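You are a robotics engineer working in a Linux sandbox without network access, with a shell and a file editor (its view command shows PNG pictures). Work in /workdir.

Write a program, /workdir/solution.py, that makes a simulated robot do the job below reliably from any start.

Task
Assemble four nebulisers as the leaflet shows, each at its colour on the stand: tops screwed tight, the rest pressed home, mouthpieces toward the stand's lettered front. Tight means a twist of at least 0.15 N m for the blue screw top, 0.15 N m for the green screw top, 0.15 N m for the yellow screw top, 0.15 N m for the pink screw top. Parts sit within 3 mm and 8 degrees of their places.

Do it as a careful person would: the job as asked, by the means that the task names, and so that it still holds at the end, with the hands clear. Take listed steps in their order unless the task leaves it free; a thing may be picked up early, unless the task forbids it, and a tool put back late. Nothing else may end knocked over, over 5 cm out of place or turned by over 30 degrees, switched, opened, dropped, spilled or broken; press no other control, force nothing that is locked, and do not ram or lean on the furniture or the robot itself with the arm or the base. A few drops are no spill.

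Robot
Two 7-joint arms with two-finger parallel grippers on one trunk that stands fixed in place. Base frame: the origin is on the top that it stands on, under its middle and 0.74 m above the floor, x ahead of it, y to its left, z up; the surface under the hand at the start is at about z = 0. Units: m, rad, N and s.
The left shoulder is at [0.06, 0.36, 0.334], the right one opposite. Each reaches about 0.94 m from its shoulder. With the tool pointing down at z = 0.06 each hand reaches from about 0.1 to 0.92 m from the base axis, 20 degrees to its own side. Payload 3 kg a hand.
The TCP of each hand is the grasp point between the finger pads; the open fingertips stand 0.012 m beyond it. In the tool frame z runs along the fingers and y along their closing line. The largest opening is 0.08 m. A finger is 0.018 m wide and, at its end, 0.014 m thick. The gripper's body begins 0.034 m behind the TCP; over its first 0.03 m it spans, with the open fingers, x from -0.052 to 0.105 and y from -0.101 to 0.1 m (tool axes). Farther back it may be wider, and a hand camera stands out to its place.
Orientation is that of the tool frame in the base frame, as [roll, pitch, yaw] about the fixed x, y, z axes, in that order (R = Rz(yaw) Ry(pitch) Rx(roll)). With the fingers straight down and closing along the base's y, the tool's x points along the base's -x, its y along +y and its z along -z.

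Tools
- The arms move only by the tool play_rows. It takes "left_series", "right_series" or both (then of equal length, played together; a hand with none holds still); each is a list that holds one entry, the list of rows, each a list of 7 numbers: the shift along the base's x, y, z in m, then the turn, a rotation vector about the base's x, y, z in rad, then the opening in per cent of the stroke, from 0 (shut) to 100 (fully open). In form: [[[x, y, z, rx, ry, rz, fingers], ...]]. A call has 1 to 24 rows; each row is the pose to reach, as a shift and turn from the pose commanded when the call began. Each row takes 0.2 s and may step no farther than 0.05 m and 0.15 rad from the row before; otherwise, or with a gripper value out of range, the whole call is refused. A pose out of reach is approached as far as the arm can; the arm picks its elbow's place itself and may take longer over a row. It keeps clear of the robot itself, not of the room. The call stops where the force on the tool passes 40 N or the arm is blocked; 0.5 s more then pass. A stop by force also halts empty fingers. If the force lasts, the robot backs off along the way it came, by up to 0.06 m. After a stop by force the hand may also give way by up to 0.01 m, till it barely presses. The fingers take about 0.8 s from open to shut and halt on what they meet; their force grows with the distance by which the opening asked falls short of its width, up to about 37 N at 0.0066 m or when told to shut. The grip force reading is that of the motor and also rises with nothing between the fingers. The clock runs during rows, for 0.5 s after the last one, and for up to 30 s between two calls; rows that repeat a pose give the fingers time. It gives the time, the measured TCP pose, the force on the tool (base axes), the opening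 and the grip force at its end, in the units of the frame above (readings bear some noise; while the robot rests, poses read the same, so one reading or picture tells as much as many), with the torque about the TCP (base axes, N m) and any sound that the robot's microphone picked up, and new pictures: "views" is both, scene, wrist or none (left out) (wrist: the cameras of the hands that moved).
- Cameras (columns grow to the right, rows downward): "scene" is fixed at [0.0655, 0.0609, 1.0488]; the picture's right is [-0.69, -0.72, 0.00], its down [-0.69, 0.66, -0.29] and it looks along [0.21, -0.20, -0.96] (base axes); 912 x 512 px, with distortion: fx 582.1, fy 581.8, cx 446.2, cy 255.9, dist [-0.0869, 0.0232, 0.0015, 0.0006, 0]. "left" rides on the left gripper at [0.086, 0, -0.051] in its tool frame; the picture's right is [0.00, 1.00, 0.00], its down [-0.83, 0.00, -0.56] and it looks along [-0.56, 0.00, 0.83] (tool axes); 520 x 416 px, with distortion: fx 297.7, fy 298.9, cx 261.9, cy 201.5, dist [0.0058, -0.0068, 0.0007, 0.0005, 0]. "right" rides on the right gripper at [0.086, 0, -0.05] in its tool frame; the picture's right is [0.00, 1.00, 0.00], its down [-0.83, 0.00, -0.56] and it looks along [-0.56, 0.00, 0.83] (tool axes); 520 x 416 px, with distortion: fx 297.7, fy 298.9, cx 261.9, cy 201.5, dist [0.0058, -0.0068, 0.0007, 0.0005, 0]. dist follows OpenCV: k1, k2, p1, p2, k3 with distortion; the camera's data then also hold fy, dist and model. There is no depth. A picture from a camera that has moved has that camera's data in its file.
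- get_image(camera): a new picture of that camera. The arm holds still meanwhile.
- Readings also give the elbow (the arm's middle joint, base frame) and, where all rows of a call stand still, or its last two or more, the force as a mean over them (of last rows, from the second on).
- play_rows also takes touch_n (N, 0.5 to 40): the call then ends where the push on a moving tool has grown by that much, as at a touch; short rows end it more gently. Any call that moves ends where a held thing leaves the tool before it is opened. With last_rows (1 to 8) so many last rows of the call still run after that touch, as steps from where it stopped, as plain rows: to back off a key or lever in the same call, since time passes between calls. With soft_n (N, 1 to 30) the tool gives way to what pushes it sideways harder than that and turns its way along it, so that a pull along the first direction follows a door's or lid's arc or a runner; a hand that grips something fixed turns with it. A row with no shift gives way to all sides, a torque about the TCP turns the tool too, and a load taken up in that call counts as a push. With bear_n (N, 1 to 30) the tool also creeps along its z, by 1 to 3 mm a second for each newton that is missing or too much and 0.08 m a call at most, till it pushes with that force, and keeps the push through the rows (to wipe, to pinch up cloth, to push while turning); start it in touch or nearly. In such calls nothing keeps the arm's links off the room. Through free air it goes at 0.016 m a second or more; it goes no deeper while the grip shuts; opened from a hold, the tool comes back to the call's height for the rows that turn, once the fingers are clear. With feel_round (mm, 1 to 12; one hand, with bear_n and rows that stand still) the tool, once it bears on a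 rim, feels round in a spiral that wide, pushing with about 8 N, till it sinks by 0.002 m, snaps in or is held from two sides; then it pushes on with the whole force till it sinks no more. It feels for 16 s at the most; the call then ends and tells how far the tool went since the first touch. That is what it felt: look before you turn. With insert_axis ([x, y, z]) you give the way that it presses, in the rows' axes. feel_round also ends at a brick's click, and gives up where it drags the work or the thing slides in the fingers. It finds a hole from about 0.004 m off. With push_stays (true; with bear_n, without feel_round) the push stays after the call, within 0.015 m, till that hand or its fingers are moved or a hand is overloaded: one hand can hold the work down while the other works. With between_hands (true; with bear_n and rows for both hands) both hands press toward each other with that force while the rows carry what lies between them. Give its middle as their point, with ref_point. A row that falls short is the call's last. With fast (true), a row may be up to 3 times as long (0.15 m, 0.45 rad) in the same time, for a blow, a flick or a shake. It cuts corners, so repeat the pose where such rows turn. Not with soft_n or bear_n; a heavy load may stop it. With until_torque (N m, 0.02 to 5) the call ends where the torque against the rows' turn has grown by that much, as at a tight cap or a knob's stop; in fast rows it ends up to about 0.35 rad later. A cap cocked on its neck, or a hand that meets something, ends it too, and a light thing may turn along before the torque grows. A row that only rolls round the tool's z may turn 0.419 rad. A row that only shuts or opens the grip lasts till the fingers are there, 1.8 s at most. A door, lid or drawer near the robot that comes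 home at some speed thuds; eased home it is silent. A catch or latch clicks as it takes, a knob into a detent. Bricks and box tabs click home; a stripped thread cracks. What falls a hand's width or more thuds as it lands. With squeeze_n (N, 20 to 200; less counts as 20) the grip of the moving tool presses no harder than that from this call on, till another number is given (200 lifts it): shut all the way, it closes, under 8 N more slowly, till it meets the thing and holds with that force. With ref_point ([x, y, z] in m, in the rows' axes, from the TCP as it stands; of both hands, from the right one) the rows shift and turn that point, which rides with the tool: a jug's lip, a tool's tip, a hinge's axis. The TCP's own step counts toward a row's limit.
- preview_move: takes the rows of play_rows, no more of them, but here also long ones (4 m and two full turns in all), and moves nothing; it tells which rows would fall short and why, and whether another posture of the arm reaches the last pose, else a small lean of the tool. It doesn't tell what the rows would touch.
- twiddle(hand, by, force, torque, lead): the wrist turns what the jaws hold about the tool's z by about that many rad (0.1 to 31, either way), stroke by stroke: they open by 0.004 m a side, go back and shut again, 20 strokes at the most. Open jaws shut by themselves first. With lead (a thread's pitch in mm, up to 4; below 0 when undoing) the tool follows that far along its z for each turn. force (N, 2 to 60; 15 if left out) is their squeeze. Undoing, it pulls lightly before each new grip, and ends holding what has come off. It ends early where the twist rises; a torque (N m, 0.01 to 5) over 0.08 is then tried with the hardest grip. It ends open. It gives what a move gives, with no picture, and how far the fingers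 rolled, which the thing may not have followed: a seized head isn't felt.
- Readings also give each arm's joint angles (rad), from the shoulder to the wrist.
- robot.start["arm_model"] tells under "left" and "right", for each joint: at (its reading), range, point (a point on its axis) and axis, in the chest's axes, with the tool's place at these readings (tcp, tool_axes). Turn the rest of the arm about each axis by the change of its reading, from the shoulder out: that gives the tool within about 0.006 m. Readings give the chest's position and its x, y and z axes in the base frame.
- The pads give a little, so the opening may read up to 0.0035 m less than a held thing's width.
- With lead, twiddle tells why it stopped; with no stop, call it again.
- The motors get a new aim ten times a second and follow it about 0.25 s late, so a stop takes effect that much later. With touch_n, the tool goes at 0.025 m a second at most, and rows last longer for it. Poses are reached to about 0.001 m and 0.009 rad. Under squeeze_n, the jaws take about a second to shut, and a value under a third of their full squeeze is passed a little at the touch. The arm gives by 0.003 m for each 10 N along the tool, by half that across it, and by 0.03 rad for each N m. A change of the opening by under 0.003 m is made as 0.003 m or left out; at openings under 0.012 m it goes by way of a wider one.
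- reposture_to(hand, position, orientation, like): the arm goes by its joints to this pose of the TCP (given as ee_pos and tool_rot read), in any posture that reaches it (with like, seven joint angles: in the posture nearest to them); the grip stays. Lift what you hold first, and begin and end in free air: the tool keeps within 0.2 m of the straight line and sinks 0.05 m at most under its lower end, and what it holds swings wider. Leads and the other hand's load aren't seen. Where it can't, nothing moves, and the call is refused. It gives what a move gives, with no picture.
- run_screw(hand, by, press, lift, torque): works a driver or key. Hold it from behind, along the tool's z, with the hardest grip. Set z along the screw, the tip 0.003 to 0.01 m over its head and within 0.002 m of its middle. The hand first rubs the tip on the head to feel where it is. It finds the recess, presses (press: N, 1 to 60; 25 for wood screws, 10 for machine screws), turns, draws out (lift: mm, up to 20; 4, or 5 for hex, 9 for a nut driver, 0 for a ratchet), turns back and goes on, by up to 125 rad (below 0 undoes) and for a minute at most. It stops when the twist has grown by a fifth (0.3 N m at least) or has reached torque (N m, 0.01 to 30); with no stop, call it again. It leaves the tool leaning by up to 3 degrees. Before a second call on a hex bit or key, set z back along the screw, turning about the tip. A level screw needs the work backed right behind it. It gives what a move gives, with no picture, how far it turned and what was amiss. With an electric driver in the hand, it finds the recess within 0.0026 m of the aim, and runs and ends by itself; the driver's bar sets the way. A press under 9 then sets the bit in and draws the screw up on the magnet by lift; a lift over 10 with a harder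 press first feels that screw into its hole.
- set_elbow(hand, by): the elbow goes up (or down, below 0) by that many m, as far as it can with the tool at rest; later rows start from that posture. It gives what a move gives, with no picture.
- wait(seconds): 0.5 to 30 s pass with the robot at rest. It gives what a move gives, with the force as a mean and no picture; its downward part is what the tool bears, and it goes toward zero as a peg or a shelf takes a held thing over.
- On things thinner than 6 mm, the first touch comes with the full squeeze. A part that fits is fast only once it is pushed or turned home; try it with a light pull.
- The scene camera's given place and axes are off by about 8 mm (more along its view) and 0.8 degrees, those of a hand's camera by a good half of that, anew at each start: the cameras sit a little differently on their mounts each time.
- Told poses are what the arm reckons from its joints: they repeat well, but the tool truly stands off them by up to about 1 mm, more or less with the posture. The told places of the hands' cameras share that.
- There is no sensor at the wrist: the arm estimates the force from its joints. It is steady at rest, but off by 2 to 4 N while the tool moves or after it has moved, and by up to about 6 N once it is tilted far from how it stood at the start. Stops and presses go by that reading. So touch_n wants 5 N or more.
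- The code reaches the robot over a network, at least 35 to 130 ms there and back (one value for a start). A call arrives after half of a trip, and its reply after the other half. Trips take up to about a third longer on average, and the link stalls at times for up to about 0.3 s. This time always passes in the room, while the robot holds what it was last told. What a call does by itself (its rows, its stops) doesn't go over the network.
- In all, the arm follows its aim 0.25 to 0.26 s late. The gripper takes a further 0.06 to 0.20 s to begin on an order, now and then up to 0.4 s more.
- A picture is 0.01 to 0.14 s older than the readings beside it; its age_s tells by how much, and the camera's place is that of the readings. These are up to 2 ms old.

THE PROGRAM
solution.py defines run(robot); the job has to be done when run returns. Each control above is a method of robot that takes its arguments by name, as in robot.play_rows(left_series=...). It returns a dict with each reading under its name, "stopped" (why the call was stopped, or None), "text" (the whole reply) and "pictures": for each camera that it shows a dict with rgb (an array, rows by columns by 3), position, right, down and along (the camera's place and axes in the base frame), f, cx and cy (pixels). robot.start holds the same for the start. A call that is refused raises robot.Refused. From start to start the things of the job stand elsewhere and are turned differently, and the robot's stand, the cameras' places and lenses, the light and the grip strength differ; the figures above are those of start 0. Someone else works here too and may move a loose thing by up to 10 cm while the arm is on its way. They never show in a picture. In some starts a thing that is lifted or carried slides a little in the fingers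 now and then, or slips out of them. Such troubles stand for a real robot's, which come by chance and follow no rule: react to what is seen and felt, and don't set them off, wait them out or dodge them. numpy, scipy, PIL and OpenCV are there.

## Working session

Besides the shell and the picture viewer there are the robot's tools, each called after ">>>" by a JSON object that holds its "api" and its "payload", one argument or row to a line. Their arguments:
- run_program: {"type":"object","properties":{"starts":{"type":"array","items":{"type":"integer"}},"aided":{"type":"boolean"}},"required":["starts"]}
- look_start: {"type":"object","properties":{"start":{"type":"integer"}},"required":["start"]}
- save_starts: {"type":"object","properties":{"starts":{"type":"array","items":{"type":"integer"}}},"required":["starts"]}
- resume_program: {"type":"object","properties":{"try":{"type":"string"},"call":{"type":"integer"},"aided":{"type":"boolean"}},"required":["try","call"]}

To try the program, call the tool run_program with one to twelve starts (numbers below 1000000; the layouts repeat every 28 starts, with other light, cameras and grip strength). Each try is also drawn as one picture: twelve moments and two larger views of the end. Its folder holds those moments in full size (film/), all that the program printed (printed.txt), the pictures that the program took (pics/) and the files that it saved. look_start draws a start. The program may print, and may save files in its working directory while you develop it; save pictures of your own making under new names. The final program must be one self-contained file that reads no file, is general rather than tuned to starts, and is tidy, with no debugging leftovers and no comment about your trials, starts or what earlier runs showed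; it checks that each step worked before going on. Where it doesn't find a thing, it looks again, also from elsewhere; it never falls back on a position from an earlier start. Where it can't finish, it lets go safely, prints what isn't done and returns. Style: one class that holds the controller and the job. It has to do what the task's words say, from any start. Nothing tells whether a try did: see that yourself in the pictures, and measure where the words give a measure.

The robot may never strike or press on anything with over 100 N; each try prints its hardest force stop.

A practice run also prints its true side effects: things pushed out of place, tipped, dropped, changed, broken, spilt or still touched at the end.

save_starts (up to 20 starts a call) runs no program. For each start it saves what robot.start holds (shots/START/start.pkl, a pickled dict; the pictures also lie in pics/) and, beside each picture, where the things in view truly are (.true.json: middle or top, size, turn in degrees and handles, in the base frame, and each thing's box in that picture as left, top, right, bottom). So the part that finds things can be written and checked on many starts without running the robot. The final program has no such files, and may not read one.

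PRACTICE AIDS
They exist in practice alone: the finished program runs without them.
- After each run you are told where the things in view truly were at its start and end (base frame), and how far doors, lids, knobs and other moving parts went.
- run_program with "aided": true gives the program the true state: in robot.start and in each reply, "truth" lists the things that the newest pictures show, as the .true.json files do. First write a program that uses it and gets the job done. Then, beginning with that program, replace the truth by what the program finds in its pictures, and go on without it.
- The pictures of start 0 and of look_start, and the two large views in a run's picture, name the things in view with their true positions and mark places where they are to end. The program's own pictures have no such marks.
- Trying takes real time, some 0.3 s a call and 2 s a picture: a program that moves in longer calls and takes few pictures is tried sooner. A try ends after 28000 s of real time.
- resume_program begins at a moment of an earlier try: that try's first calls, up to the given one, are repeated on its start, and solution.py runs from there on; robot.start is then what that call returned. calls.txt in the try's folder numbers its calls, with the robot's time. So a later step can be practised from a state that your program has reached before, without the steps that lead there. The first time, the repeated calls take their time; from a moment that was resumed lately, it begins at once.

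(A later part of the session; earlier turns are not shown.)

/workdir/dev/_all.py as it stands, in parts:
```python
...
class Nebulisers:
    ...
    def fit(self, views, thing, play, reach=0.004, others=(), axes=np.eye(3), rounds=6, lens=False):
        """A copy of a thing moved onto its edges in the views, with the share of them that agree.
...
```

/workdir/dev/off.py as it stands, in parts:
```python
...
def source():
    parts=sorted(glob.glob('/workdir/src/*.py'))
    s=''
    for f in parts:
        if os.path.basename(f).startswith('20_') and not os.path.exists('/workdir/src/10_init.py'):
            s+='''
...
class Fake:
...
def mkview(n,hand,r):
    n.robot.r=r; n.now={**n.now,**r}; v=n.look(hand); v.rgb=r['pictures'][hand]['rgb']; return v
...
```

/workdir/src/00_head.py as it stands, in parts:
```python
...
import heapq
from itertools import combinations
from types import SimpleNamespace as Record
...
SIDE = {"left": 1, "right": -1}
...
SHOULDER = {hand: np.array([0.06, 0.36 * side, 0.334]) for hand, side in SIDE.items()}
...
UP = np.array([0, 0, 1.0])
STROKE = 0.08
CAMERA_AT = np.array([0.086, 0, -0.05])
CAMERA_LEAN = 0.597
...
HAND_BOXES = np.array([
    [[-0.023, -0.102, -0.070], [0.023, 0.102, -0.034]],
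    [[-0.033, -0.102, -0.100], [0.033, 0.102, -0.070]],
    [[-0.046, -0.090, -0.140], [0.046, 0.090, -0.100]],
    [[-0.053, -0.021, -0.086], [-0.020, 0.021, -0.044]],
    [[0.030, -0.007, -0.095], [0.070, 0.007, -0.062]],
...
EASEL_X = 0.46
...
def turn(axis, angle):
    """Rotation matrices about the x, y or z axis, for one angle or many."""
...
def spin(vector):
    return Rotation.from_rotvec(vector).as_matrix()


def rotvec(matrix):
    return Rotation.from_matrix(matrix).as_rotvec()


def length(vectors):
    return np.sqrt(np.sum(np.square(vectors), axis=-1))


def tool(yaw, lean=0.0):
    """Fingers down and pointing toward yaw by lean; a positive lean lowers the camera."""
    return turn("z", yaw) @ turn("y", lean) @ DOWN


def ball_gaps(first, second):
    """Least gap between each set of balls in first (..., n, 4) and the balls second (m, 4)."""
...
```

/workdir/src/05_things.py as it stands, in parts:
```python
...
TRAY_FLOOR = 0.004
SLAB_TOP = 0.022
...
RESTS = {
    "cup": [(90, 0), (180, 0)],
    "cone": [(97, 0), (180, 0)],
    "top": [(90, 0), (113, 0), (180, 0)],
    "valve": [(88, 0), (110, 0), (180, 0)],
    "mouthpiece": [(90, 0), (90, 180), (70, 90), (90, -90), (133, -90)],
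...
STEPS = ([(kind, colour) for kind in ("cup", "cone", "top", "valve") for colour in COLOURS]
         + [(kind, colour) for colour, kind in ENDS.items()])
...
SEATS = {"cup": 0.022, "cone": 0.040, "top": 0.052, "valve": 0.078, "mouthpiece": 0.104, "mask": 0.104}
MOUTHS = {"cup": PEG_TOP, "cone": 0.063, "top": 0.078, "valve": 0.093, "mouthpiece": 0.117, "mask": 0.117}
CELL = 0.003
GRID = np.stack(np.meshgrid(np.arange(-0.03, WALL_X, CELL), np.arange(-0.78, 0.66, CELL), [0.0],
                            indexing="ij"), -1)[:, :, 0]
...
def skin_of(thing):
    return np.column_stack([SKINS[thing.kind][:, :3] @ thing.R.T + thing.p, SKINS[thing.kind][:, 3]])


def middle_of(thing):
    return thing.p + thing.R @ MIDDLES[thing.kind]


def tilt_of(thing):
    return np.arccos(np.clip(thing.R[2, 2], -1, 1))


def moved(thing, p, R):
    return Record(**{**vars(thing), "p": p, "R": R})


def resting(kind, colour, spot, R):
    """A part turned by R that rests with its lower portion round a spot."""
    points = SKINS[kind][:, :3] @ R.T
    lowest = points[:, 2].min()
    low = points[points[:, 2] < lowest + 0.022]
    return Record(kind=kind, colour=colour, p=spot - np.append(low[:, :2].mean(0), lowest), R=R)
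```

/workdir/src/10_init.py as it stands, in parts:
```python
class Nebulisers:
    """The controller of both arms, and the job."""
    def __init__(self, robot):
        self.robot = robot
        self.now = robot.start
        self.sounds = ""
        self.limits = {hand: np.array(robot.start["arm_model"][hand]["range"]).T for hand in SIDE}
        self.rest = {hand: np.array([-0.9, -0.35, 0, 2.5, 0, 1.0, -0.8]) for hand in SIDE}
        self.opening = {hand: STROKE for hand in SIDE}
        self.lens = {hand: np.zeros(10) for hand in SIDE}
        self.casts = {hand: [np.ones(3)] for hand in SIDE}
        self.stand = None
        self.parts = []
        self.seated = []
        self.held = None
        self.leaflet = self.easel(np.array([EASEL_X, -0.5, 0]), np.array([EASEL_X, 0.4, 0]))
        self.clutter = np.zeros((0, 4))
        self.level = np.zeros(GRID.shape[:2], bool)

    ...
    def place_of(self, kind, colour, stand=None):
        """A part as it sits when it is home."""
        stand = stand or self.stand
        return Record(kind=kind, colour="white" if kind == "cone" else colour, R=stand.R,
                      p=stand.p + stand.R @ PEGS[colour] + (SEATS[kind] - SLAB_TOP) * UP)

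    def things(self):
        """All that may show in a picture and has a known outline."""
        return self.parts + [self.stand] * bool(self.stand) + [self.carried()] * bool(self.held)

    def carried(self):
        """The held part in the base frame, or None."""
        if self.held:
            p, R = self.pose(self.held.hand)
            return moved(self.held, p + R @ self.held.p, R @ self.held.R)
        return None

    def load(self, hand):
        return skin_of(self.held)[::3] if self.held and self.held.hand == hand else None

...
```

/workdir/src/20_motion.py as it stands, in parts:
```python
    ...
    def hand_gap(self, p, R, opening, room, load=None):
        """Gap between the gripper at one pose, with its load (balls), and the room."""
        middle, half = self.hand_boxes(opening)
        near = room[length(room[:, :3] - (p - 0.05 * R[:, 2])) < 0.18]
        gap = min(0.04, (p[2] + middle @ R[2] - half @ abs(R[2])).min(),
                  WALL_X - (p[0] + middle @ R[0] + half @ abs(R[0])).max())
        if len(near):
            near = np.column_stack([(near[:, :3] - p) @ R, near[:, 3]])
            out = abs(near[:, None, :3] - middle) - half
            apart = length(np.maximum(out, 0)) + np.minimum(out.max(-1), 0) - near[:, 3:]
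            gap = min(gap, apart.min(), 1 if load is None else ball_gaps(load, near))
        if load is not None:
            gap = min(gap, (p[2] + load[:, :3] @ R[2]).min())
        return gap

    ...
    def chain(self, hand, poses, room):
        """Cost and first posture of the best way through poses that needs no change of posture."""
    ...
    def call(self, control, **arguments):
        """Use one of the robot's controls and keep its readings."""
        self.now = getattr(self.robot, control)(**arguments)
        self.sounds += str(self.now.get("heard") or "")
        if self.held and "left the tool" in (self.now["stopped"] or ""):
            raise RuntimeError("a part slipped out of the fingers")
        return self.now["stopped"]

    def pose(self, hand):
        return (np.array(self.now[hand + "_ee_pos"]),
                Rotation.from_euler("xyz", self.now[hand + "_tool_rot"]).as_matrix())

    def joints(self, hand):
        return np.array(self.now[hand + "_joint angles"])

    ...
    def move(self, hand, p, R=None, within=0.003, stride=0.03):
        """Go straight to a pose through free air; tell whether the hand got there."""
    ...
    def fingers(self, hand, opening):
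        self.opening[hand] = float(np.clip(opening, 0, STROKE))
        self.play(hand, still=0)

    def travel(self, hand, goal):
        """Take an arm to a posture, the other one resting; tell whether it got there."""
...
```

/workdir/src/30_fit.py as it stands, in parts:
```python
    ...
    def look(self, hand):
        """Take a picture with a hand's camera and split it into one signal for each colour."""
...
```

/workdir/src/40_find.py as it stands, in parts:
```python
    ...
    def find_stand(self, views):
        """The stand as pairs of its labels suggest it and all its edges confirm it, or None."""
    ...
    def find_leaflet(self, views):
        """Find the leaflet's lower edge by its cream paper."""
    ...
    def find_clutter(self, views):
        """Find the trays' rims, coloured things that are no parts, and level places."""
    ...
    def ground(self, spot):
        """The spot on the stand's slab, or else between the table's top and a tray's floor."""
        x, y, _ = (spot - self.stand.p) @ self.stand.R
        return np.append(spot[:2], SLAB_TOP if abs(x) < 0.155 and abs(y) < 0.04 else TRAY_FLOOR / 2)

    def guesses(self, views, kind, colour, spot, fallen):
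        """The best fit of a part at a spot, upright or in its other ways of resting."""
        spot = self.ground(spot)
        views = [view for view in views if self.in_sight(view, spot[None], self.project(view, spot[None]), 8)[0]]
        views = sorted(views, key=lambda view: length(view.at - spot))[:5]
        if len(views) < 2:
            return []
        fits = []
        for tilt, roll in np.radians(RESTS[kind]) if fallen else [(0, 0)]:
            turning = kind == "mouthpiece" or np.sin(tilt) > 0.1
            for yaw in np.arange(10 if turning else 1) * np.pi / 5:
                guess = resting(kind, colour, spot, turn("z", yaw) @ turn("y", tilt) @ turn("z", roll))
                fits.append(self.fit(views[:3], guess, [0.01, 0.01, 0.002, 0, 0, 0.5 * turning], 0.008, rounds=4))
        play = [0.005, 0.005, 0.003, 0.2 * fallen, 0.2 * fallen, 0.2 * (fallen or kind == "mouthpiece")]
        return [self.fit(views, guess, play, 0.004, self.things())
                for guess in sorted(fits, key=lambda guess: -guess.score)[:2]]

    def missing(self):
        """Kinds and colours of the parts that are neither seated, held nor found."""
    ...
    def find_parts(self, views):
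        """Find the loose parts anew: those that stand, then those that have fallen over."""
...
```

```bash
cd /workdir && python - <<'E'
s=open('/workdir/src/05_things.py').read()
s=s.replace('CELL = 0.003\n','''# Where the fingers take a part, as height above its foot and width: standing, and fallen over.
GRIPS = {"cup": (0.030, 0.036), "cone": (0.038, 0.013), "top": (0.034, 0.022), "valve": (0.022, 0.034),
         "mouthpiece": (0.025, 0.026), "mask": (0.043, 0.052)}
FALLEN_GRIPS = {"cup": [(0.025, 0.036)], "cone": [(0.025, 0.013)], "top": [(0.031, 0.022), (0.008, 0.044)],
                "valve": [(0.021, 0.034)], "mouthpiece": [(0.015, 0.026), (0.011, 0.026)],
                "mask": [(0.041, 0.052), (0.009, 0.026)]}
SKIRT_GRIP = (0.011, 0.044)
THREAD = 0.004
TWIST = 0.3
YAWS = np.arange(24) * np.pi / 12
CELL = 0.003
''')
open('/workdir/src/05_things.py','w').write(s)
s=open('/workdir/src/20_motion.py').read()
s=s.replace('''        gap = min(0.04, (p[2] + middle @ R[2] - half @ abs(R[2])).min(),
''','''        lowest = p[2] + middle @ R[2] - half @ abs(R[2])
        gap = min(0.04, lowest.min(), lowest[:len(HAND_BOXES)].min() - TRAY_FLOOR,
''')
s=s.replace('''            gap = min(gap, apart.min(), 1 if load is None else ball_gaps(load, near))
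''','''            gap = min(gap, apart.min(), 1 if load is None else ball_gaps(load, near))
''')
s=s.replace("room[length(room[:, :3] - (p - 0.05 * R[:, 2])) < 0.18]","room[length(room[:, :3] - (p - 0.05 * R[:, 2])) < 0.15]")
open('/workdir/src/20_motion.py','w').write(s)
s=open('/workdir/src/40_find.py').read()
s=s.replace('''        return [self.fit(views, guess, play, 0.004, self.things())
                for guess in sorted(fits, key=lambda guess: -guess.score)[:2]]
''','''        fits = [self.fit(views, guess, play) for guess in sorted(fits, key=lambda guess: -guess.score)[:2]]
        return [self.fit(views, max(fits, key=lambda guess: guess.score), play, 0.003, self.things(), rounds=4)]
''')
open('/workdir/src/40_find.py','w').write(s)
E
cat > src/50_survey.py <<'E'

    # ---- Looking round ----

    @staticmethod
    def aim(target, distance, yaw, pitch=0.0):
        """The pose in which a hand's camera faces a target; a pitch of zero looks straight down."""
        R = tool(yaw, CAMERA_LEAN - pitch)
        return target - R @ (distance * turn("y", -CAMERA_LEAN)[:, 2] + CAMERA_AT), R

    def visit(self, hand, poses):
        """A list of the view from the handiest of the poses, or an empty one."""
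        room = self.room()
        ways = [self.chain(hand, [pose], room) for pose in poses if self.hand_gap(*pose, STROKE, room) > 0.015]
        for _, q in sorted(ways, key=lambda way: way[0])[:3]:
            if q is not None and self.travel(hand, q):
                return [self.look(hand)]
        return []

    def hands(self):
        """Both hands, the one that isn't resting first."""
        return sorted(SIDE, key=lambda hand: -length(self.joints(hand) - self.rest[hand]))

    def survey(self, shift, height):
        """Views of the whole table from above."""
        views = []
        for hand in self.hands():
            if self.load(hand) is None:
                self.fingers(hand, STROKE)
                for x, y in ((0.3, 0.02), (0.42, 0.22), (0.42, 0.48), (0.22, 0.48), (0.22, 0.22)):
                    target = np.array([x + shift[0], (y + shift[1]) * SIDE[hand] - 0.05, 0])
                    views += self.visit(hand, [self.aim(target, height, yaw) for yaw in YAWS[::2]])
        return views

    def calibrate(self, hand, views):
        """Calibrate a hand's camera on the stand's labels, seen from all round."""
        views = [view for view in views if view.hand == hand]
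        heading = rotvec(self.stand.R)[2]
        for yaw in heading + YAWS[::6]:
            views += self.visit(hand, [(self.stand.p + 0.11 * UP, tool(yaw + by)) for by in (0.3, -0.3, 0)])
        for yaw in heading + YAWS[6::12]:
            views += self.visit(hand, [self.aim(self.stand.p, 0.22, yaw + by) for by in (0, -0.5, 0.5)])
        for reach in (0.014, 0.002):
            stand = self.fit(views, self.stand, [0.01, 0.01, 0.0003, 0, 0, 0.05], reach, rounds=8, lens=True)
            self.stand = moved(stand, np.append(stand.p[:2], SLAB_TOP), stand.R)
        if self.stand.score < 0.85:
            self.lens[hand] = np.zeros(10)
            for view in views:
                view.offset = np.zeros(3)
            raise RuntimeError("the stand's labels don't agree between the views")

    def take_stock(self):
        """Find the stand and the parts, looking again from elsewhere for what is missing."""
        views = []
        for shift, height in (((0, 0), 0.36), ((-0.07, 0.12), 0.32), ((0.05, -0.1), 0.3)):
            views += self.survey(shift, height)
            stand = self.find_stand(views)
            if stand is None:
                continue
            self.stand = stand
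            self.find_leaflet(views)
            for hand in self.hands():
                if not self.lens[hand].any():
                    self.calibrate(hand, views)
            self.stand = self.fit(views, self.stand, [0.01, 0.01, 0.0003, 0, 0, 0.05], 0.006)
            self.find_parts(views)
            self.find_clutter(views)
            self.stale = False
            if not self.missing():
                return
        if self.stale:
            raise RuntimeError("the stand is not to be seen")
E
cat > src/60_ways.py <<'E'

    # ---- Choosing how to take and put a part ----

    def handiest(self, hand, options, room):
        """Of the options (a pose each, with its opening, rise and cost), the cheapest that is clear."""
        clear = []
        for option in options:
            gap = self.hand_gap(option.p, option.R, option.opening, room)
            if gap > 0.0007:
                option.cost += 4 * max(0, 1 - gap / 0.006) ** 2
                clear.append(option)
        best = None
        for option in sorted(clear, key=lambda option: option.cost)[:60]:
            if best and best.cost < option.cost + 0.8:
                break
            poses = [(option.p + share * option.rise * UP, option.R) for share in (1, 0.5, 0)]
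            if self.hand_gap(*poses[0], option.opening, room) > 0.004:
                cost, option.q = self.chain(hand, poses, room)
                option.cost += cost
                if option.cost < (best.cost if best else np.inf):
                    best = option
        return best

    @staticmethod
    def takes(part, lean):
        """Groups of poses in which a hand that leans so can take a part; one grip to a group."""
        axis = part.R[:, 2]
        heading = np.arctan2(axis[1], axis[0])
        if tilt_of(part) < 0.3:
            height, width = GRIPS[part.kind]
            groups = [[yaw] for yaw in YAWS[6::12]] if part.kind == "mouthpiece" else [YAWS]
            return [[Record(p=part.p + height * axis, R=part.R @ tool(yaw, lean), width=width)
                     for yaw in group] for group in groups]
        groups = []
        fingertip = 0.012 * np.cos(lean) + 0.009 * abs(np.sin(lean))
        for height, width in FALLEN_GRIPS[part.kind]:
            for yaws in [[heading], [heading + np.pi]] if axis[2] > -0.95 else [YAWS]:
                for depth in (0.009, 0.006, 0.0035):
                    p = part.p + height * axis + (fingertip - depth) * UP
                    if p[2] - fingertip > skin_of(part)[:, 2].min() + 0.0015:
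                        groups.append([Record(p=p, R=tool(yaw, lean), width=width) for yaw in yaws])
        return groups

    def way(self, part, leans, goals):
        """The handiest way to take a part and to put it at one of the goals, or None.

        goals gives, for the part as it is held, the poses at which it may be put.
        """
        room, others = self.room(), self.room(without=part)
        best = None
        for lean in leans:
            if best and best.cost < 8 * abs(lean) + 3:
                break
            for hand in SIDE:
                for group in self.takes(part, lean):
                    for take in group:
                        take.opening, take.rise, take.cost = take.width + 0.012, 0.07, 8 * abs(lean)
                    take = self.handiest(hand, group, room)
                    if take and (not best or take.cost + 1 < best.cost):
                        held = moved(part, (part.p - take.p) @ take.R, take.R.T @ part.R)
                        held.hand, held.width, held.lean = hand, take.width, lean
                        put = self.put(held, goals, others)
                        if put and (not best or take.cost + put.cost < best.cost):
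                            best = Record(held=held, take=take, put=put, cost=take.cost + put.cost)
        return best

    @staticmethod
    def holding(held, goal):
        """The hand's pose that brings the held part to a goal."""
        R = goal.R @ held.R.T
        return goal.p - R @ held.p, R

    def put(self, held, goals, room):
        options = []
        for goal, rise, cost in goals(held):
            p, R = self.holding(held, goal)
            options.append(Record(p=p, R=R, opening=held.width + 0.008, rise=rise, cost=cost, goal=goal))
        return self.handiest(held.hand, options, room)

    def seat_goals(self, kind, colour, held):
        """The poses of a part that rests on its place, with the rise that clears all the stacks."""
        place = self.place_of(kind, colour)
        tallest = max([MOUTHS[kind]] + [skin_of(self.place_of(*step))[:, 2].max() for step in self.seated])
        p = place.p + (THREAD if kind == "top" else 0.001) * UP
        return [(moved(place, p, place.R @ turn("z", yaw)), tallest + 0.018 - p[2], 0)
                for yaw in ([0] if kind == "mouthpiece" else YAWS)]

    def spots(self):
        """Level places within easy reach with room round them, the roomiest first."""
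        room = self.room()
        room = room[room[:, 2] < 0.1]
        spots = GRID[::10, ::10][self.level[::10, ::10]]
        spots = spots[(abs(spots[:, 0] - 0.34) < 0.16) & (abs(spots[:, 1] - self.stand.p[1]) < 0.5)]
        rating = []
        for spot in spots:
            apart = length(room[:, :2] - spot[:2]) - room[:, 3]
            reach = min(length(spot[:2] - shoulder[:2]) for shoulder in SHOULDER.values())
            rating.append(min(0.11, apart[room[:, 2] > 0.02].min()) + 0.3 * min(0.06, apart.min())
                          + min(0, reach - 0.32) if apart.min() > 0.025 else -1)
        chosen = []
        for i in np.argsort(rating)[::-1]:
            if rating[i] > 0.03 and len(chosen) < 8 and all(length(spots[i] - spot) > 0.05 for spot in chosen):
                chosen.append(spots[i])
        return chosen

    @staticmethod
    def table_goals(spots, tilts, held):
        """The poses of a held part that is set down, tipped about the closing line to one of the tilts."""
        axis = tool(0, held.lean) @ held.R[:, 2]
        tipped = np.arctan2(axis[0], axis[2])
        goals = []
        for tilt, cost in tilts:
            lean = held.lean + np.sign(tipped) * tilt - tipped
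            if abs(lean) < 1.2:
                goals += [(resting(held.kind, held.colour, spot, tool(yaw, lean) @ held.R), 0.06, cost + 0.3 * i)
                          for i, spot in enumerate(spots) for yaw in YAWS[::2]]
        return goals

    def way_round(self, part):
        """A way to make a part easier to take, with the goals that it serves: right it, or shift it."""
        spots, tilt = self.spots(), tilt_of(part)
        gentle, steep = (0, -0.25, 0.25, -0.45, 0.45, -0.6, 0.6, -0.75, -0.9, -1.05), (0.4, 0.5, -0.75, -0.85, -0.93)
        standing = [(0, 0), (0.08, 1), (0.15, 3), (0.22, 7)]
        if tilt < 0.3:
            plans = [(gentle, standing[:1])]
        elif tilt < 2.6:
            plans = [(steep, standing), (gentle, [(tilt, 0)])]
        else:
            lying = np.radians(RESTS[part.kind][0][0])
            plans = [(steep, [(lying + more, 10 * more) for more in (0, 0.2, 0.4, 0.55)])]
        for leans, tilts in plans:
            goals = partial(self.table_goals, spots, tilts)
            way = self.way(part, leans, goals)
            if way:
                return way
        return None
E
cat > src/70_job.py <<'E'

    # ---- Handling ----

    def reach(self, hand, p, R=None, within=0.0007):
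        if not self.move(hand, p, R, within):
            raise RuntimeError("a pose is out of reach")

    def go(self, hand, q):
        if not self.travel(hand, q):
            raise RuntimeError("there is no clear way for the arm")

    def lower(self, hand, depth, touch=9):
        """Go down until something is touched; tell whether it was."""
        return bool(self.play(hand, -depth * UP, stride=0.005, still=0, touch_n=touch))

    def rise(self, hand, height):
        p, R = self.pose(hand)
        self.move(hand, p + height * UP, R, within=0.01)

    def refit(self, views, part, reach):
        """A loose part as close views show it."""
        fallen = tilt_of(part) > 0.05
        play = [0.01, 0.01, 0.001, 0.05 * fallen, 0.05 * fallen, 0.2 * (fallen or part.kind == "mouthpiece")]
        return self.fit(views, part, play, reach, [thing for thing in self.things() if thing is not part])

    def in_hand(self, view):
        """The held part as a view shows it, in the tool frame."""
        twist = 0.03 * (self.held.kind == "mouthpiece" or abs(self.held.lean) > 0.1)
        seen = self.fit([view], self.carried(), [0.004, 0.0005, 0.004, 0.01, 0.15, twist], 0.005, axes=view.R, rounds=9)
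        return moved(seen, (seen.p - view.p) @ view.R, view.R.T @ seen.R)

    def check_grip(self, view):
        """Make sure that the part is still held, and follow it if it has slid."""
        held, before = self.held, self.held.seen_as
        if abs(self.width(held.hand) - held.width) > 0.005 + 0.1 * held.width:
            raise RuntimeError("the fingers don't hold the part as they should")
        now = self.in_hand(view)
        turned = now.R @ before.R.T
        slid = now.p + turned @ (held.p - before.p)
        if now.score > 0.6 * before.score and (length(slid - held.p) > 0.001 or length(rotvec(turned)) > 0.04):
            held.p, held.R, held.seen_as = slid, turned @ held.R, now

    def pick_up(self, part, way):
        """Look closely at a part and take it; return False if it has to be planned anew."""
        held, hand = way.held, way.held.hand
        self.fingers(hand, way.take.opening)
        self.go(hand, way.take.q)
        views, seen = [], part
        for reach in (0.01, 0.003):
            views.append(self.look(hand))
            if self.refit(views[-1:], part, reach).score < 0.4:
                raise RuntimeError("a part is not where it was")
            seen = self.refit(views, part, reach)
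            jump = length(middle_of(seen) - middle_of(part))
            part.p, part.R = seen.p, seen.R
            if jump > 0.004:
                return False
            p, R = self.holding(held, part)
            above = max(0.01, skin_of(part)[:, 2].max() + 0.022 - p[2])
            self.reach(hand, p + above * UP, R, 0.002 if len(views) == 1 else 0.0005)
        if self.lower(hand, above, 14):
            self.rise(hand, 0.04)
            raise RuntimeError("the fingers met something on the way down")
        self.fingers(hand, 0)
        if abs(self.width(hand) - held.width) > 0.004:
            self.fingers(hand, way.take.opening)
            raise RuntimeError("the fingers missed the part")
        p, R = self.pose(hand)
        held.p, held.R = (part.p - p) @ R, R.T @ part.R
        held.p[1] -= (held.p + held.R[:, 2] * (-held.p @ held.R[:, 2]))[1]
        self.parts = [other for other in self.parts if other is not part]
        self.held = held
        held.seen_as = self.in_hand(self.look(hand))
        self.rise(hand, way.take.rise)
        return True

    def let_go(self, rise):
        """Open a little so that the part settles, then more, and leave upward."""
        held, self.held = self.held, None
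        self.opening[held.hand] = self.width(held.hand) + 0.004
        self.play(held.hand, still=4)
        self.fingers(held.hand, held.width + 0.009)
        self.rise(held.hand, rise)

    def set_down(self, put):
        """Put the held part on the table and note where it stands."""
        hand = self.held.hand
        self.go(hand, put.q)
        self.check_grip(self.look(hand))
        p, R = put.p, put.R
        self.reach(hand, p + 0.02 * UP, R, 0.002)
        drop = skin_of(self.carried())[:, 2].min() + 0.0015
        self.lower(hand, min(drop, self.hand_gap(*self.pose(hand), self.width(hand), self.clutter) + 0.02), 7)
        part = self.carried()
        self.let_go(0.06)
        R = part.R
        if tilt_of(part) < 0.4:
            R = spin(np.cross(R[:, 2], UP) / np.sinc(tilt_of(part) / np.pi)) @ R
        guess = resting(part.kind, part.colour, np.append(part.p[:2], max(0, skin_of(part)[:, 2].min())), R)
        guess.p[:2] = part.p[:2]
        seen = self.refit([self.look(hand)], guess, 0.01)
        self.parts.append(seen)
        if seen.score < 0.4:
            raise RuntimeError("a part did not stay as it was set down")

    # ---- Assembling ----

    def sight_stand(self, views, reach):
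        """Follow the stand in close views; tell whether it is where it was."""
        others = [thing for thing in self.things() if thing is not self.stand]
        stand = self.fit(views, self.stand, [0.005, 0.005, 0.0005, 0, 0, 0.03], reach, others)
        if stand.score < 0.4:
            return False
        self.stand = stand
        return True

    def sight_place(self, views, kind, colour):
        """A part's place as the nebuliser under it shows it."""
        stack = moved(self.stand, self.stand.p, self.stand.R)
        stack.colour = colour
        others = [thing for thing in self.things() if thing is not self.stand]
        return self.place_of(kind, colour, self.fit(views, stack, [0.001, 0.001, 0.0003, 0, 0, 0], 0.002, others))

    def line_up(self, kind, colour, views):
        """Bring the held part over its place, just above the tip that it goes over."""
        place = self.sight_place(views, kind, colour)
        R = self.carried().R
        if kind != "mouthpiece":
            place.R = spin(np.cross(R[:, 2], UP) / np.sinc(np.arccos(min(1, R[2, 2])) / np.pi)) @ R
        place.p[2] = MOUTHS[kind] + 0.005
        self.reach(self.held.hand, *self.holding(self.held, place), 0.0004 if len(views) > 1 else 0.002)

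    def proud(self, kind):
        """How far the held part is above its seat."""
        return self.carried().p[2] - SEATS[kind]

    def insert(self, kind, colour):
        """Lower the held part onto its place; tell whether it went on."""
        hand = self.held.hand
        slack = 0.0035 + THREAD * (kind == "top")
        self.lower(hand, self.proud(kind) + 0.002)
        if self.proud(kind) > slack:
            self.play(hand, still=5, bear_n=10, feel_round=3, insert_axis=[0, 0, -1])
        return self.proud(kind) < slack

    def press(self, hand):
        """Press the held part down; tell whether it snapped home."""
        self.sounds = ""
        self.play(hand, still=12, bear_n=29, soft_n=4, insert_axis=[0, 0, -1])
        return "snap" in self.sounds

    def set_on(self, kind, colour, put):
        """Carry the held part to its place, put it on and press it home."""
        hand = self.held.hand
        for _ in range(4):
            self.go(hand, put.q)
            views = [self.look(hand)]
            self.check_grip(views[0])
            before = self.place_of(kind, colour).p
            if not self.sight_stand(views, 0.008):
                self.take_stock()
            elif length(self.place_of(kind, colour).p - before) < 0.006:
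                self.line_up(kind, colour, views)
                views.append(self.look(hand))
                self.check_grip(views[1])
                if self.sight_stand(views, 0.003):
                    self.line_up(kind, colour, views)
                    if self.insert(kind, colour):
                        break
                self.rise(hand, put.p[2] + put.rise - self.pose(hand)[0][2])
            put = self.put(self.held, partial(self.seat_goals, kind, colour), self.room())
            if put is None:
                raise RuntimeError("the place is out of reach")
        else:
            raise RuntimeError("the part would not go on")
        home = kind in ("cone", "top") or self.press(hand) or self.press(hand)
        self.let_go(0.05)
        return home

    def tighten(self, colour):
        """Screw a top down by its skirt until the twist is reached."""
        room = self.room()
        height, width = SKIRT_GRIP
        p = self.sighted("top", colour).p + height * UP
        ways = []
        for hand in SIDE:
            for yaw in YAWS:
                sweep = [(p - THREAD * UP, tool(yaw - by)) for by in (0, 0.4, 0.8, 1.2)]
                if min(self.hand_gap(*pose, width + 0.014, room) for pose in sweep) > 0.001:
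                    ways.append((*self.chain(hand, [(p + 0.05 * UP, tool(yaw)), sweep[0], sweep[-1]], room), hand, yaw))
        cost, q, hand, yaw = min(ways, key=lambda way: way[0] + (way[2] != self.hands()[0]), default=[np.inf] * 4)
        if not np.isfinite(cost):
            raise RuntimeError("a top is out of reach for screwing")
        self.fingers(hand, width + 0.012)
        self.go(hand, q)
        p = self.sighted("top", colour, hand).p + height * UP
        self.reach(hand, p + 0.02 * UP, tool(yaw))
        if self.lower(hand, 0.02, 14):
            raise RuntimeError("the fingers met something on the way down")
        for _ in range(14):
            stopped = self.call("twiddle", hand=hand, by=1.0, force=20, torque=TWIST, lead=1000 * THREAD)
            self.opening[hand] = self.width(hand)
            if stopped:
                break
            p[2] = max(self.pose(hand)[0][2], SEATS["top"] + height - 0.001)
            self.reach(hand, p, tool(yaw))
        self.rise(hand, 0.06)
        return "torque asked for" in (stopped or "")

    def sighted(self, kind, colour, hand=None):
        """A part on its nebuliser, as it was seen last or as a hand sees it now."""
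        if hand:
            views = [self.look(hand)]
            if not self.sight_stand(views, 0.005):
                raise RuntimeError("the stand is not where it was")
            place = self.sight_place(views, kind, colour)
            self.last = self.fit(views, place, [0.001, 0.001, 0.004, 0.05, 0.05, 0.2 * (kind == "mouthpiece")],
                                 0.005, [self.stand] * (kind != "cone"))
        return self.last

    def fit_part(self, kind, colour):
        """Make one attempt at a step: fetch its part and seat it, or make the part easier to take."""
        place = self.place_of(kind, colour)
        parts = [part for part in self.parts if (part.kind, part.colour) == (kind, place.colour)]
        if not parts:
            raise RuntimeError("the part is not to be seen")
        parts.sort(key=lambda part: length(part.p - place.p) + tilt_of(part))
        goals = partial(self.seat_goals, kind, colour)
        part = parts[0]
        way = tilt_of(part) < 0.3 and self.way(part, (0, -0.2, 0.2, -0.35, 0.35, -0.5, 0.5), goals)
        if not way:
            way = self.way_round(part)
            if not way:
                raise RuntimeError("the part is out of reach")
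            if self.pick_up(part, way):
                self.set_down(way.put)
        elif self.pick_up(part, way):
            hand = way.held.hand
            home = self.set_on(kind, colour, way.put)
            seen = self.sighted(kind, colour, hand)
            if kind == "top":
                home = self.tighten(colour)
                seen = self.sighted(kind, colour, self.hands()[0])
            self.judge(kind, colour, seen, home)

    def judge(self, kind, colour, seen, home):
        self.seated.append((kind, colour))

    def recover(self):
        """After a mishap: put down what is held, lift the hands and take stock anew."""
        self.stale = True
        if self.held and self.width(self.held.hand) < 0.6 * self.held.width:
            self.held = None
        hand = self.hands()[0]
        self.rise(hand, max(0, 0.16 - self.pose(hand)[0][2]))
        if self.held:
            put = self.put(self.held, partial(self.table_goals, self.spots(), [(0, 0)]), self.room())
            self.set_down(put)

    def work(self):
        for hand in SIDE:
            self.rise(hand, max(0, 0.34 - self.pose(hand)[0][2]))
        for hand in SIDE:
            self.move(hand, np.minimum(self.pose(hand)[0], [EASEL_X, 1, 1]))
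        attempts = Counter()
        while len(self.seated) < len(STEPS):
            step = next(step for step in STEPS if step not in self.seated)
            attempts[step] += 1
            if attempts[step] > 8:
                break
            try:
                if self.stale:
                    self.take_stock()
                self.fit_part(*step)
            except RuntimeError as trouble:
                print(f"{step[1]} {step[0]}: {trouble}")
                self.recover()
        for hand in self.hands():
            self.travel(hand, self.rest[hand])
        for kind, colour in STEPS:
            if (kind, colour) not in self.seated:
                print(f"not done: the {kind} of the {colour} nebuliser")


def run(robot):
    Nebulisers(robot).work()
E
python - <<'E'
s=open('/workdir/src/00_head.py').read()
s=s.replace("from itertools","from collections import Counter\nfrom functools import partial\nfrom itertools")
open('/workdir/src/00_head.py','w').write(s)
s=open('/workdir/src/10_init.py').read()
s=s.replace("        self.stand = None\n","        self.stale = True\n        self.stand = None\n")
open('/workdir/src/10_init.py','w').write(s)
E
cat > dev/p1.py <<'E'
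exec(open('/workdir/dev/off.py').read())
def setup(S):
    f=f'dev/state{S}.pkl'
    n=Nebulisers(Fake(S))
    log,truth=pickle.load(open(f'runs/018_start{S}/log.pkl','rb')); n.lens=pickle.load(open(f'dev/lens{S}.pkl','rb'))
    V=[mkview(n,h,r) for tag,h,r in log if tag=='survey']
    n.stand=n.find_stand(V); n.find_leaflet(V); n.find_parts(V); n.find_clutter(V)
    return n
def lean(R): return np.degrees(np.arctan2(-R[2,0],-R[2,2]))
def dry(n):
    out=[]
    for kind,colour in STEPS:
      for k in range(4):
        t=time.time(); place=n.place_of(kind,colour)
        parts=sorted([p for p in n.parts if (p.kind,p.colour)==(kind,place.colour)],key=lambda part: length(part.p - place.p) + tilt_of(part)); part=parts[0]
        way=tilt_of(part)<0.3 and n.way(part,(0,-0.2,0.2,-0.35,0.35,-0.5,0.5),partial(n.seat_goals,kind,colour))
        direct=bool(way)
        way=way or n.way_round(part)
        if not way: out.append(f'{colour[0]}{kind[:3]} FAIL at {part.p*1000}'); break
        out.append('%s%s%s %s %.0f>%.0f c%.0f+%.0f %.0fs'%(colour[0],kind[:3],'' if direct else '(VIA %.2f,%.2f t%d)'%(*way.put.goal.p[:2],np.degrees(tilt_of(way.put.goal))),way.held.hand[0],lean(way.take.R),lean(way.put.R),way.take.cost,way.put.cost,time.time()-t))
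        if direct: break
        g=way.put.goal; R=g.R
        if tilt_of(g)<0.4: R=spin(np.cross(R[:, 2], UP) / np.sinc(tilt_of(g) / np.pi)) @ R; g.p[2]=0
        part.p,part.R=g.p,R
      n.parts=[p for p in n.parts if p is not part]; n.seated.append((kind,colour))
      if kind=='top':
        pass
    return out
if __name__=='__main__':
  for S in map(int,sys.argv[1:]):
    n=setup(S); print(S,n.missing(),' | '.join(dry(n)))
E
(python dev/p1.py 0 1 7 > /tmp/a.txt 2>&1 & python dev/p1.py 10 20 21 > /tmp/b.txt 2>&1; wait; cat /tmp/a.txt /tmp/b.txt)
```

```text
0 [] bcup l 0>0 c1+1 0s | gcup r -0>0 c2+2 0s | ycup l 0>0 c1+1 0s | pcup r 11>11 c4+2 1s | bcon r 0>-0 c3+2 1s | gcon l -0>-0 c1+1 0s | ycon r 0>0 c1+4 0s | pcon l 0>0 c3+1 1s | btop l -0>0 c1+1 0s | gtop r -11>-11 c4+1 1s | ytop l 0>0 c3+1 1s | ptop l 11>11 c5+1 2s | bval r -11>-11 c4+1 0s | gval l 0>-0 c1+1 0s | yval l 0>0 c2+1 0s | pval l -11>-11 c5+1 0s | bmou r 0>-0 c1+1 0s | gmou l 0>-0 c2+1 0s | ymas r -11>-11 c2+3 0s | pmas l 0>0 c1+1 0s
1 [] bcup l 0>0 c2+1 0s | gcup l 0>-0 c1+1 0s | ycup l 0>0 c0+1 0s | pcup l 0>-0 c1+1 0s | bcon r 0>0 c1+1 1s | gcon l 0>-0 c3+1 0s | ycon l 11>11 c3+2 0s | pcon l -0>-0 c2+1 0s | btop l 0>0 c1+2 0s | gtop r 0>-0 c1+0 0s | ytop l 0>-0 c5+1 1s | ptop l -0>-0 c2+1 0s | bval l 11>11 c5+1 0s | gval l -0>0 c1+1 0s | yval l -0>-0 c1+1 0s | pval r 0>0 c3+1 0s | bmou r 0>0 c2+1 0s | gmou(VIA 0.35,0.54 t90) l -0>0 c3+0 3s | gmou(VIA 0.41,0.17 t90) l -0>0 c1+1 5s | gmou(VIA 0.35,0.52 t90) l -0>-0 c1+1 1s | gmou(VIA 0.41,0.14 t90) l -0>-0 c1+1 4s | ymas r -0>-0 c1+1 0s | pmas l 0>0 c0+1 0s
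7 [] bcup r 0>0 c1+1 0s | gcup l 0>-0 c1+1 0s | ycup l -0>0 c1+1 0s | pcup l 11>11 c4+1 1s | bcon r 0>0 c1+1 0s | gcon r 11>11 c3+2 1s | ycon r -0>0 c2+1 0s | pcon r 20>20 c8+2 1s | btop l 0>0 c2+1 0s | gtop r -0>0 c1+1 0s | ytop r -0>0 c2+1 0s | ptop l -0>-0 c2+1 0s | bval r -0>0 c3+1 0s | gval l -0>0 c1+1 0s | yval l 0>0 c1+1 0s | pval l 20>20 c8+1 0s | bmou r 0>-0 c1+0 0s | gmou FAIL at [ 279.06 -274.19    3.43] | ymas r 0>-0 c1+0 0s | pmas l -0>-0 c1+1 0s
10 [] bcup l 0>0 c2+1 1s | gcup l -0>-0 c1+1 0s | ycup l 0>0 c0+1 0s | pcup l -0>-0 c1+1 0s | bcon r 0>-0 c1+1 1s | gcon l 11>11 c3+2 1s | ycon l 20>20 c5+2 1s | pcon l -0>0 c2+1 0s | btop l -0>0 c1+2 0s | gtop r 0>-0 c1+0 0s | ytop l 11>11 c5+1 1s | ptop l 0>-0 c2+1 0s | bval l 29>29 c8+1 0s | gval r 0>0 c1+0 0s | yval l 0>-0 c1+1 0s | pval FAIL at [268.7  268.15   0.95] | bmou r 0>0 c2+1 0s | gmou(VIA 0.34,0.56 t86) l 14>14 c6+1 0s | gmou(VIA 0.37,0.13 t86) l -0>-0 c1+1 2s | gmou(VIA 0.36,0.55 t86) l -0>-0 c1+1 7s | gmou(VIA 0.42,0.13 t86) l -0>-0 c1+1 4s | ymas r 0>-0 c1+0 0s | pmas l -0>-0 c1+1 0s
20 [] bcup r -0>0 c1+1 0s | gcup l -0>0 c1+1 0s | ycup l -0>-0 c1+1 0s | pcup l 20>20 c5+1 1s | bcon l -0>0 c1+1 0s | gcon r 0>-0 c1+1 0s | ycon l 0>0 c2+1 0s | pcon l 11>11 c4+2 1s | btop l 0>-0 c1+0 0s | gtop r -0>0 c1+1 0s | ytop r -0>0 c3+1 1s | ptop l 0>-0 c2+1 0s | bval r -0>0 c2+1 0s | gval r -0>0 c1+1 0s | yval l -0>-0 c1+1 0s | pval r 11>11 c5+1 1s | bmou r 0>0 c1+0 0s | gmou l 0>-0 c2+1 0s | ymas r -0>0 c1+1 0s | pmas l -0>0 c1+1 0s
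21 [] bcup l 0>-0 c2+1 0s | gcup l -0>-0 c1+1 0s | ycup l -0>0 c1+1 0s | pcup l 11>11 c4+1 0s | bcon r 0>0 c1+1 0s | gcon l -0>-0 c4+1 1s | ycon l 0>-0 c2+1 0s | pcon l 20>20 c5+2 1s | btop l -0>0 c1+1 0s | gtop r -0>0 c1+0 0s | ytop l 11>11 c5+1 2s | ptop l 0>-0 c2+1 0s | bval l 29>29 c7+1 1s | gval r -0>0 c1+1 0s | yval l -0>-0 c1+1 0s | pval r 11>11 c4+1 0s | bmou r -0>-0 c2+1 0s | gmou(VIA 0.39,-0.03 t0) r -26>-26 c7+0 0s | gmou l 0>0 c1+1 0s | ymas r -0>0 c1+0 0s | pmas l 0>-0 c1+1 0s
```

```bash
cd /workdir && sed -i 's/"valve": (0.022, 0.034),$/"valve": (0.026, 0.034),/' src/05_things.py && cat > dev/p2.py <<'E'
exec(open('/workdir/dev/p1.py').read().replace("__name__=='__main__'","0"))
import collections
Z=collections.defaultdict(list)
N={S:setup(S) for S in (7,1,10,21)}
for n in N.values():
    for p in n.parts:
        if tilt_of(p)<0.2 and p.p[0]>0.24: Z[p.kind].append(p.p[2]*1000)
print({k:(round(np.mean(z),1),round(np.std(z),1)) for k,z in Z.items()})
n=N[7]; n.seated=STEPS[:17]; part=[p for p in n.parts if (p.kind,p.colour)==('mouthpiece','green')][0]
n.parts=[p for p in n.parts if p.kind=='mask']+[part]; room=n.room()
for l in (0,-0.2,0.2,-0.35,0.35,-0.5,0.5,-0.7):
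    print(l,[ (round(n.hand_gap(t.p,t.R,t.width+0.012,room)*1000,1),[round(n.chain(h,[(t.p+s*0.07*UP,t.R) for s in(1,.5,0)],room)[0],1) for h in SIDE]) for g in n.takes(part,l) for t in g])
n=N[1]; n.seated=STEPS[:17]; part=[p for p in n.parts if (p.kind,p.colour)==('mouthpiece','green')][0]
n.parts=[p for p in n.parts if p.kind=='mask']+[part]
for where in (None,np.array([0.39,0.15,0])):
  if where is not None: part.p=part.p*[0,0,1]+where-[0,0,0.004]
  room=n.room()
  for l in (0.4, 0.5, -0.75, -0.85, -0.93):
    print(l,[round(n.hand_gap(t.p,t.R,t.width+0.012,room)*1000,1) for g in n.takes(part,l) for t in g])
E
python dev/p2.py 2>&1 | sed 's/np.float64//g'
```

```text
{'cup': ((2.4), (0.6)), 'mask': ((2.5), (0.5)), 'valve': ((1.0), (1.0)), 'top': ((2.0), (0.7)), 'mouthpiece': ((2.5), (0.6)), 'cone': ((1.9), (0.9))}
0 [((-7.7), [(1.1), (3.5)]), ((-7.7), [(1.0), (3.3)])]
-0.2 [((-6.9), [(1.8), (5.4)]), ((-7.7), [(1.0), (4.2)])]
0.2 [((-7.7), [(1.1), (3.0)]), ((-6.9), [(1.6), (2.2)])]
-0.35 [((-6.2), [inf, (3.5)]), ((-7.3), [(1.1), (2.0)])]
0.35 [((-7.3), [(1.1), (1.7)]), ((-6.2), [inf, (3.5)])]
-0.5 [((-6.1), [inf, inf]), ((-7.3), [(1.1), (0.8)])]
0.5 [((-7.3), [(1.2), (0.7)]), ((-6.1), [inf, inf])]
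-0.7 [((-9.4), [inf, inf]), ((-9.4), [(1.2), (0.8)])]
0.4 [(-2.1), (-0.2), (1.5), (-3.1), (-0.4), (2.0), (-3.2), (-0.8), (1.5), (-2.5), (-1.1), (1.3)]
0.5 [(-2.2), (0.5), (2.3), (-4.9), (-3.5), (-2.3), (-2.1), (-0.7), (1.3), (-8.4), (-7.0), (-5.8)]
-0.75 [(-20.7), (-20.5), (-20.0), (-20.7), (-17.7), (-15.2), (-20.6), (-20.4), (-20.3), (-20.6), (-17.6), (-15.1)]
-0.85 [(-31.5), (-28.5), (-26.0), (-31.5), (-28.5), (-26.0), (-31.5), (-28.5), (-26.0), (-31.5), (-28.5), (-26.0)]
-0.93 [(-39.9), (-36.9), (-34.4), (-39.9), (-36.9), (-34.4), (-39.9), (-36.9), (-34.4), (-39.9), (-36.9), (-34.4)]
0.4 [(-10.5), (-10.5), (-10.5), (-8.8), (-8.8), (-8.8), (-10.5), (-10.5), (-9.6), (-10.2), (-10.2), (-9.8)]
0.5 [(-10.5), (-12.3), (-11.1), (-10.2), (-10.2), (-10.2), (-10.5), (-10.5), (-10.5), (-10.2), (-10.2), (-10.2)]
-0.75 [(-24.7), (-21.7), (-19.2), (-24.7), (-21.7), (-19.2), (-24.6), (-21.6), (-19.1), (-24.6), (-21.6), (-19.1)]
-0.85 [(-35.5), (-32.5), (-30.0), (-35.5), (-32.5), (-30.0), (-35.5), (-32.5), (-30.0), (-35.5), (-32.5), (-30.0)]
-0.93 [(-43.9), (-40.9), (-38.4), (-43.9), (-40.9), (-38.4), (-43.9), (-40.9), (-38.4), (-43.9), (-40.9), (-38.4)]
```

```bash
cd /workdir && python - <<'E'
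s=open('/workdir/src/00_head.py').read()
s=s.replace('"""Fingers down and pointing toward yaw by lean; a positive lean lowers the camera."""','"""Fingers down, the hand leaning over toward yaw; a positive lean raises the camera."""')
open('/workdir/src/00_head.py','w').write(s)
s=open('/workdir/src/60_ways.py').read()
a=s.index('    @staticmethod\n    def takes'); b=s.index('    @staticmethod\n    def holding')
s=s[:a]+'''    @staticmethod
    def takes(part, lean, askew):
        """Groups of poses in which a hand that leans so can take a part; one grip to a group."""
        axis = part.R[:, 2]
        if tilt_of(part) < 0.3:
            height, width = GRIPS[part.kind]
            if part.kind != "mouthpiece":
                return [[Record(p=part.p + height * axis, R=part.R @ tool(yaw, lean), width=width) for yaw in YAWS]]
            # Askew, the pads keep behind the spout so that they meet the round base.
            return [[Record(p=part.p + part.R @ [0, 0.012 * abs(by), height - 0.009 * abs(by)], width=width,
                            R=part.R @ tool(yaw + by, lean))] for yaw in YAWS[6::12] for by in {askew, -askew}]
        groups = []
        heading = np.arctan2(axis[1], axis[0])
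        fingertip = 0.012 * np.cos(lean) + 0.009 * abs(np.sin(lean))
        for height, width in FALLEN_GRIPS[part.kind]:
            for yaws in [[heading], [heading + np.pi]] if axis[2] > -0.95 else [YAWS]:
                for depth in (0.009, 0.006, 0.0035):
                    p = part.p + height * axis + (fingertip - depth) * UP
                    if p[2] - fingertip > skin_of(part)[:, 2].min() + 0.0015:
                        groups.append([Record(p=p, R=tool(yaw, lean), width=width) for yaw in yaws])
        return groups

    def way(self, part, leans, goals, askew=0.0):
        """The handiest way to take a part and to put it at one of the goals, or None.

        goals gives, for the part as it is held, the poses at which it may be put.
        """
        room, others = self.room(), self.room(without=part)
        best = None
        for lean in leans:
            awkward = 8 * (abs(lean) - abs(leans[0])) * (leans[0] == 0)
            if best and best.cost < awkward + 3:
                break
            for hand in SIDE:
                for group in self.takes(part, lean, askew):
                    for take in group:
                        take.opening, take.rise, take.cost = take.width + 0.012, 0.07, awkward
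                    take = self.handiest(hand, group, room)
                    if take and (not best or take.cost + 1 < best.cost):
                        held = moved(part, (part.p - take.p) @ take.R, take.R.T @ part.R)
                        held.hand, held.width, held.lean = hand, take.width, lean
                        put = self.put(held, goals, others)
                        if put and (not best or take.cost + put.cost < best.cost):
                            best = Record(held=held, take=take, put=put, cost=take.cost + put.cost)
        return best

'''+s[b:]
a=s.index('    @staticmethod\n    def table_goals')
s=s[:a]+'''    @staticmethod
    def table_goals(places, tilts, held):
        """The poses of a held part set down at the places (spot and heading), tipped to one of the tilts."""
        axis = tool(0, held.lean) @ held.R[:, 2]
        tipped = np.arctan2(axis[0], axis[2])
        goals = []
        for tilt, cost in tilts:
            for side in (1, -1):
                lean = held.lean + np.angle(np.exp(1j * (side * tilt - tipped)))
                if abs(lean) < 1.2 and (side * tipped >= 0 or abs(tipped) > 2.6):
                    goals += [(resting(held.kind, held.colour, spot, tool(heading + np.pi * (side < 0), lean) @ held.R),
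                               0.06, cost + i / 40) for i, (spot, heading) in enumerate(places)]
        return goals

    def way_round(self, part):
        """A way to make a part easier to take: stand it up, lay it down or shift it."""
        tilt, room = tilt_of(part), self.room(without=part)
        places = [(spot, heading) for spot in self.spots() for heading in YAWS[::2]]
        gentle = (0, 0.25, -0.25, 0.45, -0.45, 0.6, -0.6, 0.75, 0.9, 1.05)
        steep = (0.93, 0.85, 0.75, -0.5, -0.4)
        if tilt < 0.3:
            goals = partial(self.table_goals, places, [(0, 0)])
            ways = (self.way(part, gentle, goals, askew) for askew in (0, 0.25, 0.45))
            return next(filter(None, ways), None)
        if tilt < 2.6:
            way = self.way(part, steep, partial(self.table_goals, places, [(0, 0), (0.08, 1), (0.15, 3), (0.22, 7)]))
            if way:
                return way
        # A part is laid down only where a hand can lean far enough to stand it up.
        places = [(spot, heading) for spot, heading in places if any(
            self.handiest(hand, [Record(p=spot + 0.025 * UP, R=tool(heading, 0.85), opening=0.06, rise=0.07, cost=0)], room)
            for hand in SIDE)]
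        if tilt < 2.6:
            return self.way(part, gentle, partial(self.table_goals, places, [(tilt, 0)]))
        lying = np.radians(RESTS[part.kind][0][0])
        return self.way(part, steep, partial(self.table_goals, places, [(lying + by, 9 * by) for by in (0, 0.2, 0.4)]))
'''
open('/workdir/src/60_ways.py','w').write(s)
s=open('/workdir/src/40_find.py').read()
s=s.replace("else TRAY_FLOOR / 2)","else 0.75 * TRAY_FLOOR)").replace("[0.01, 0.01, 0.002, 0, 0, 0.5 * turning]","[0.01, 0.01, 0.001, 0, 0, 0.5 * turning]").replace("play = [0.005, 0.005, 0.003,","play = [0.005, 0.005, 0.003 if fallen else 0.0001,")
open('/workdir/src/40_find.py','w').write(s)
s=open('/workdir/src/70_job.py').read()
s=s.replace("partial(self.table_goals, self.spots(), [(0, 0)])","partial(self.table_goals, [(s, h) for s in self.spots() for h in YAWS[::2]], [(0, 0)])").replace("(0, -0.2, 0.2, -0.35, 0.35, -0.5, 0.5)","(0, 0.2, -0.2, 0.35, -0.35, 0.5, -0.5)")
open('/workdir/src/70_job.py','w').write(s)
E
sed -i 's/np.arctan2(-R\[2,0\],-R\[2,2\])/np.arctan2(R[2,0],-R[2,2])/' dev/p1.py
(python dev/p1.py 0 1 7 > /tmp/a.txt 2>&1 & python dev/p1.py 10 20 21 > /tmp/b.txt 2>&1; wait; cat /tmp/a.txt /tmp/b.txt | tr '|' '\n' | grep -E "VIA|FAIL|\[|c[5-9]|c1[0-9]|rror|line")
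```

```text
0 [] bcup l -0>-0 c1+1 0s 
 ptop l -11>-11 c5+1 1s 
1 [] bcup l -0>-0 c2+1 1s 
 ytop l -0>0 c5+1 1s 
 gmou(VIA 0.33,0.54 t12) l -29>49 c4+8 5s 
  File "/workdir/dev/p1.py", line 31, in <module>
  File "/workdir/dev/p1.py", line 15, in dry
    parts=sorted([p for p in n.parts if (p.kind,p.colour)==(kind,place.colour)],key=lambda part: length(part.p - place.p) + tilt_of(part)); part=parts[0]
IndexError: list index out of range
  File "/workdir/dev/p1.py", line 31, in <module>
  File "/workdir/dev/p1.py", line 15, in dry
    parts=sorted([p for p in n.parts if (p.kind,p.colour)==(kind,place.colour)],key=lambda part: length(part.p - place.p) + tilt_of(part)); part=parts[0]
IndexError: list index out of range
```

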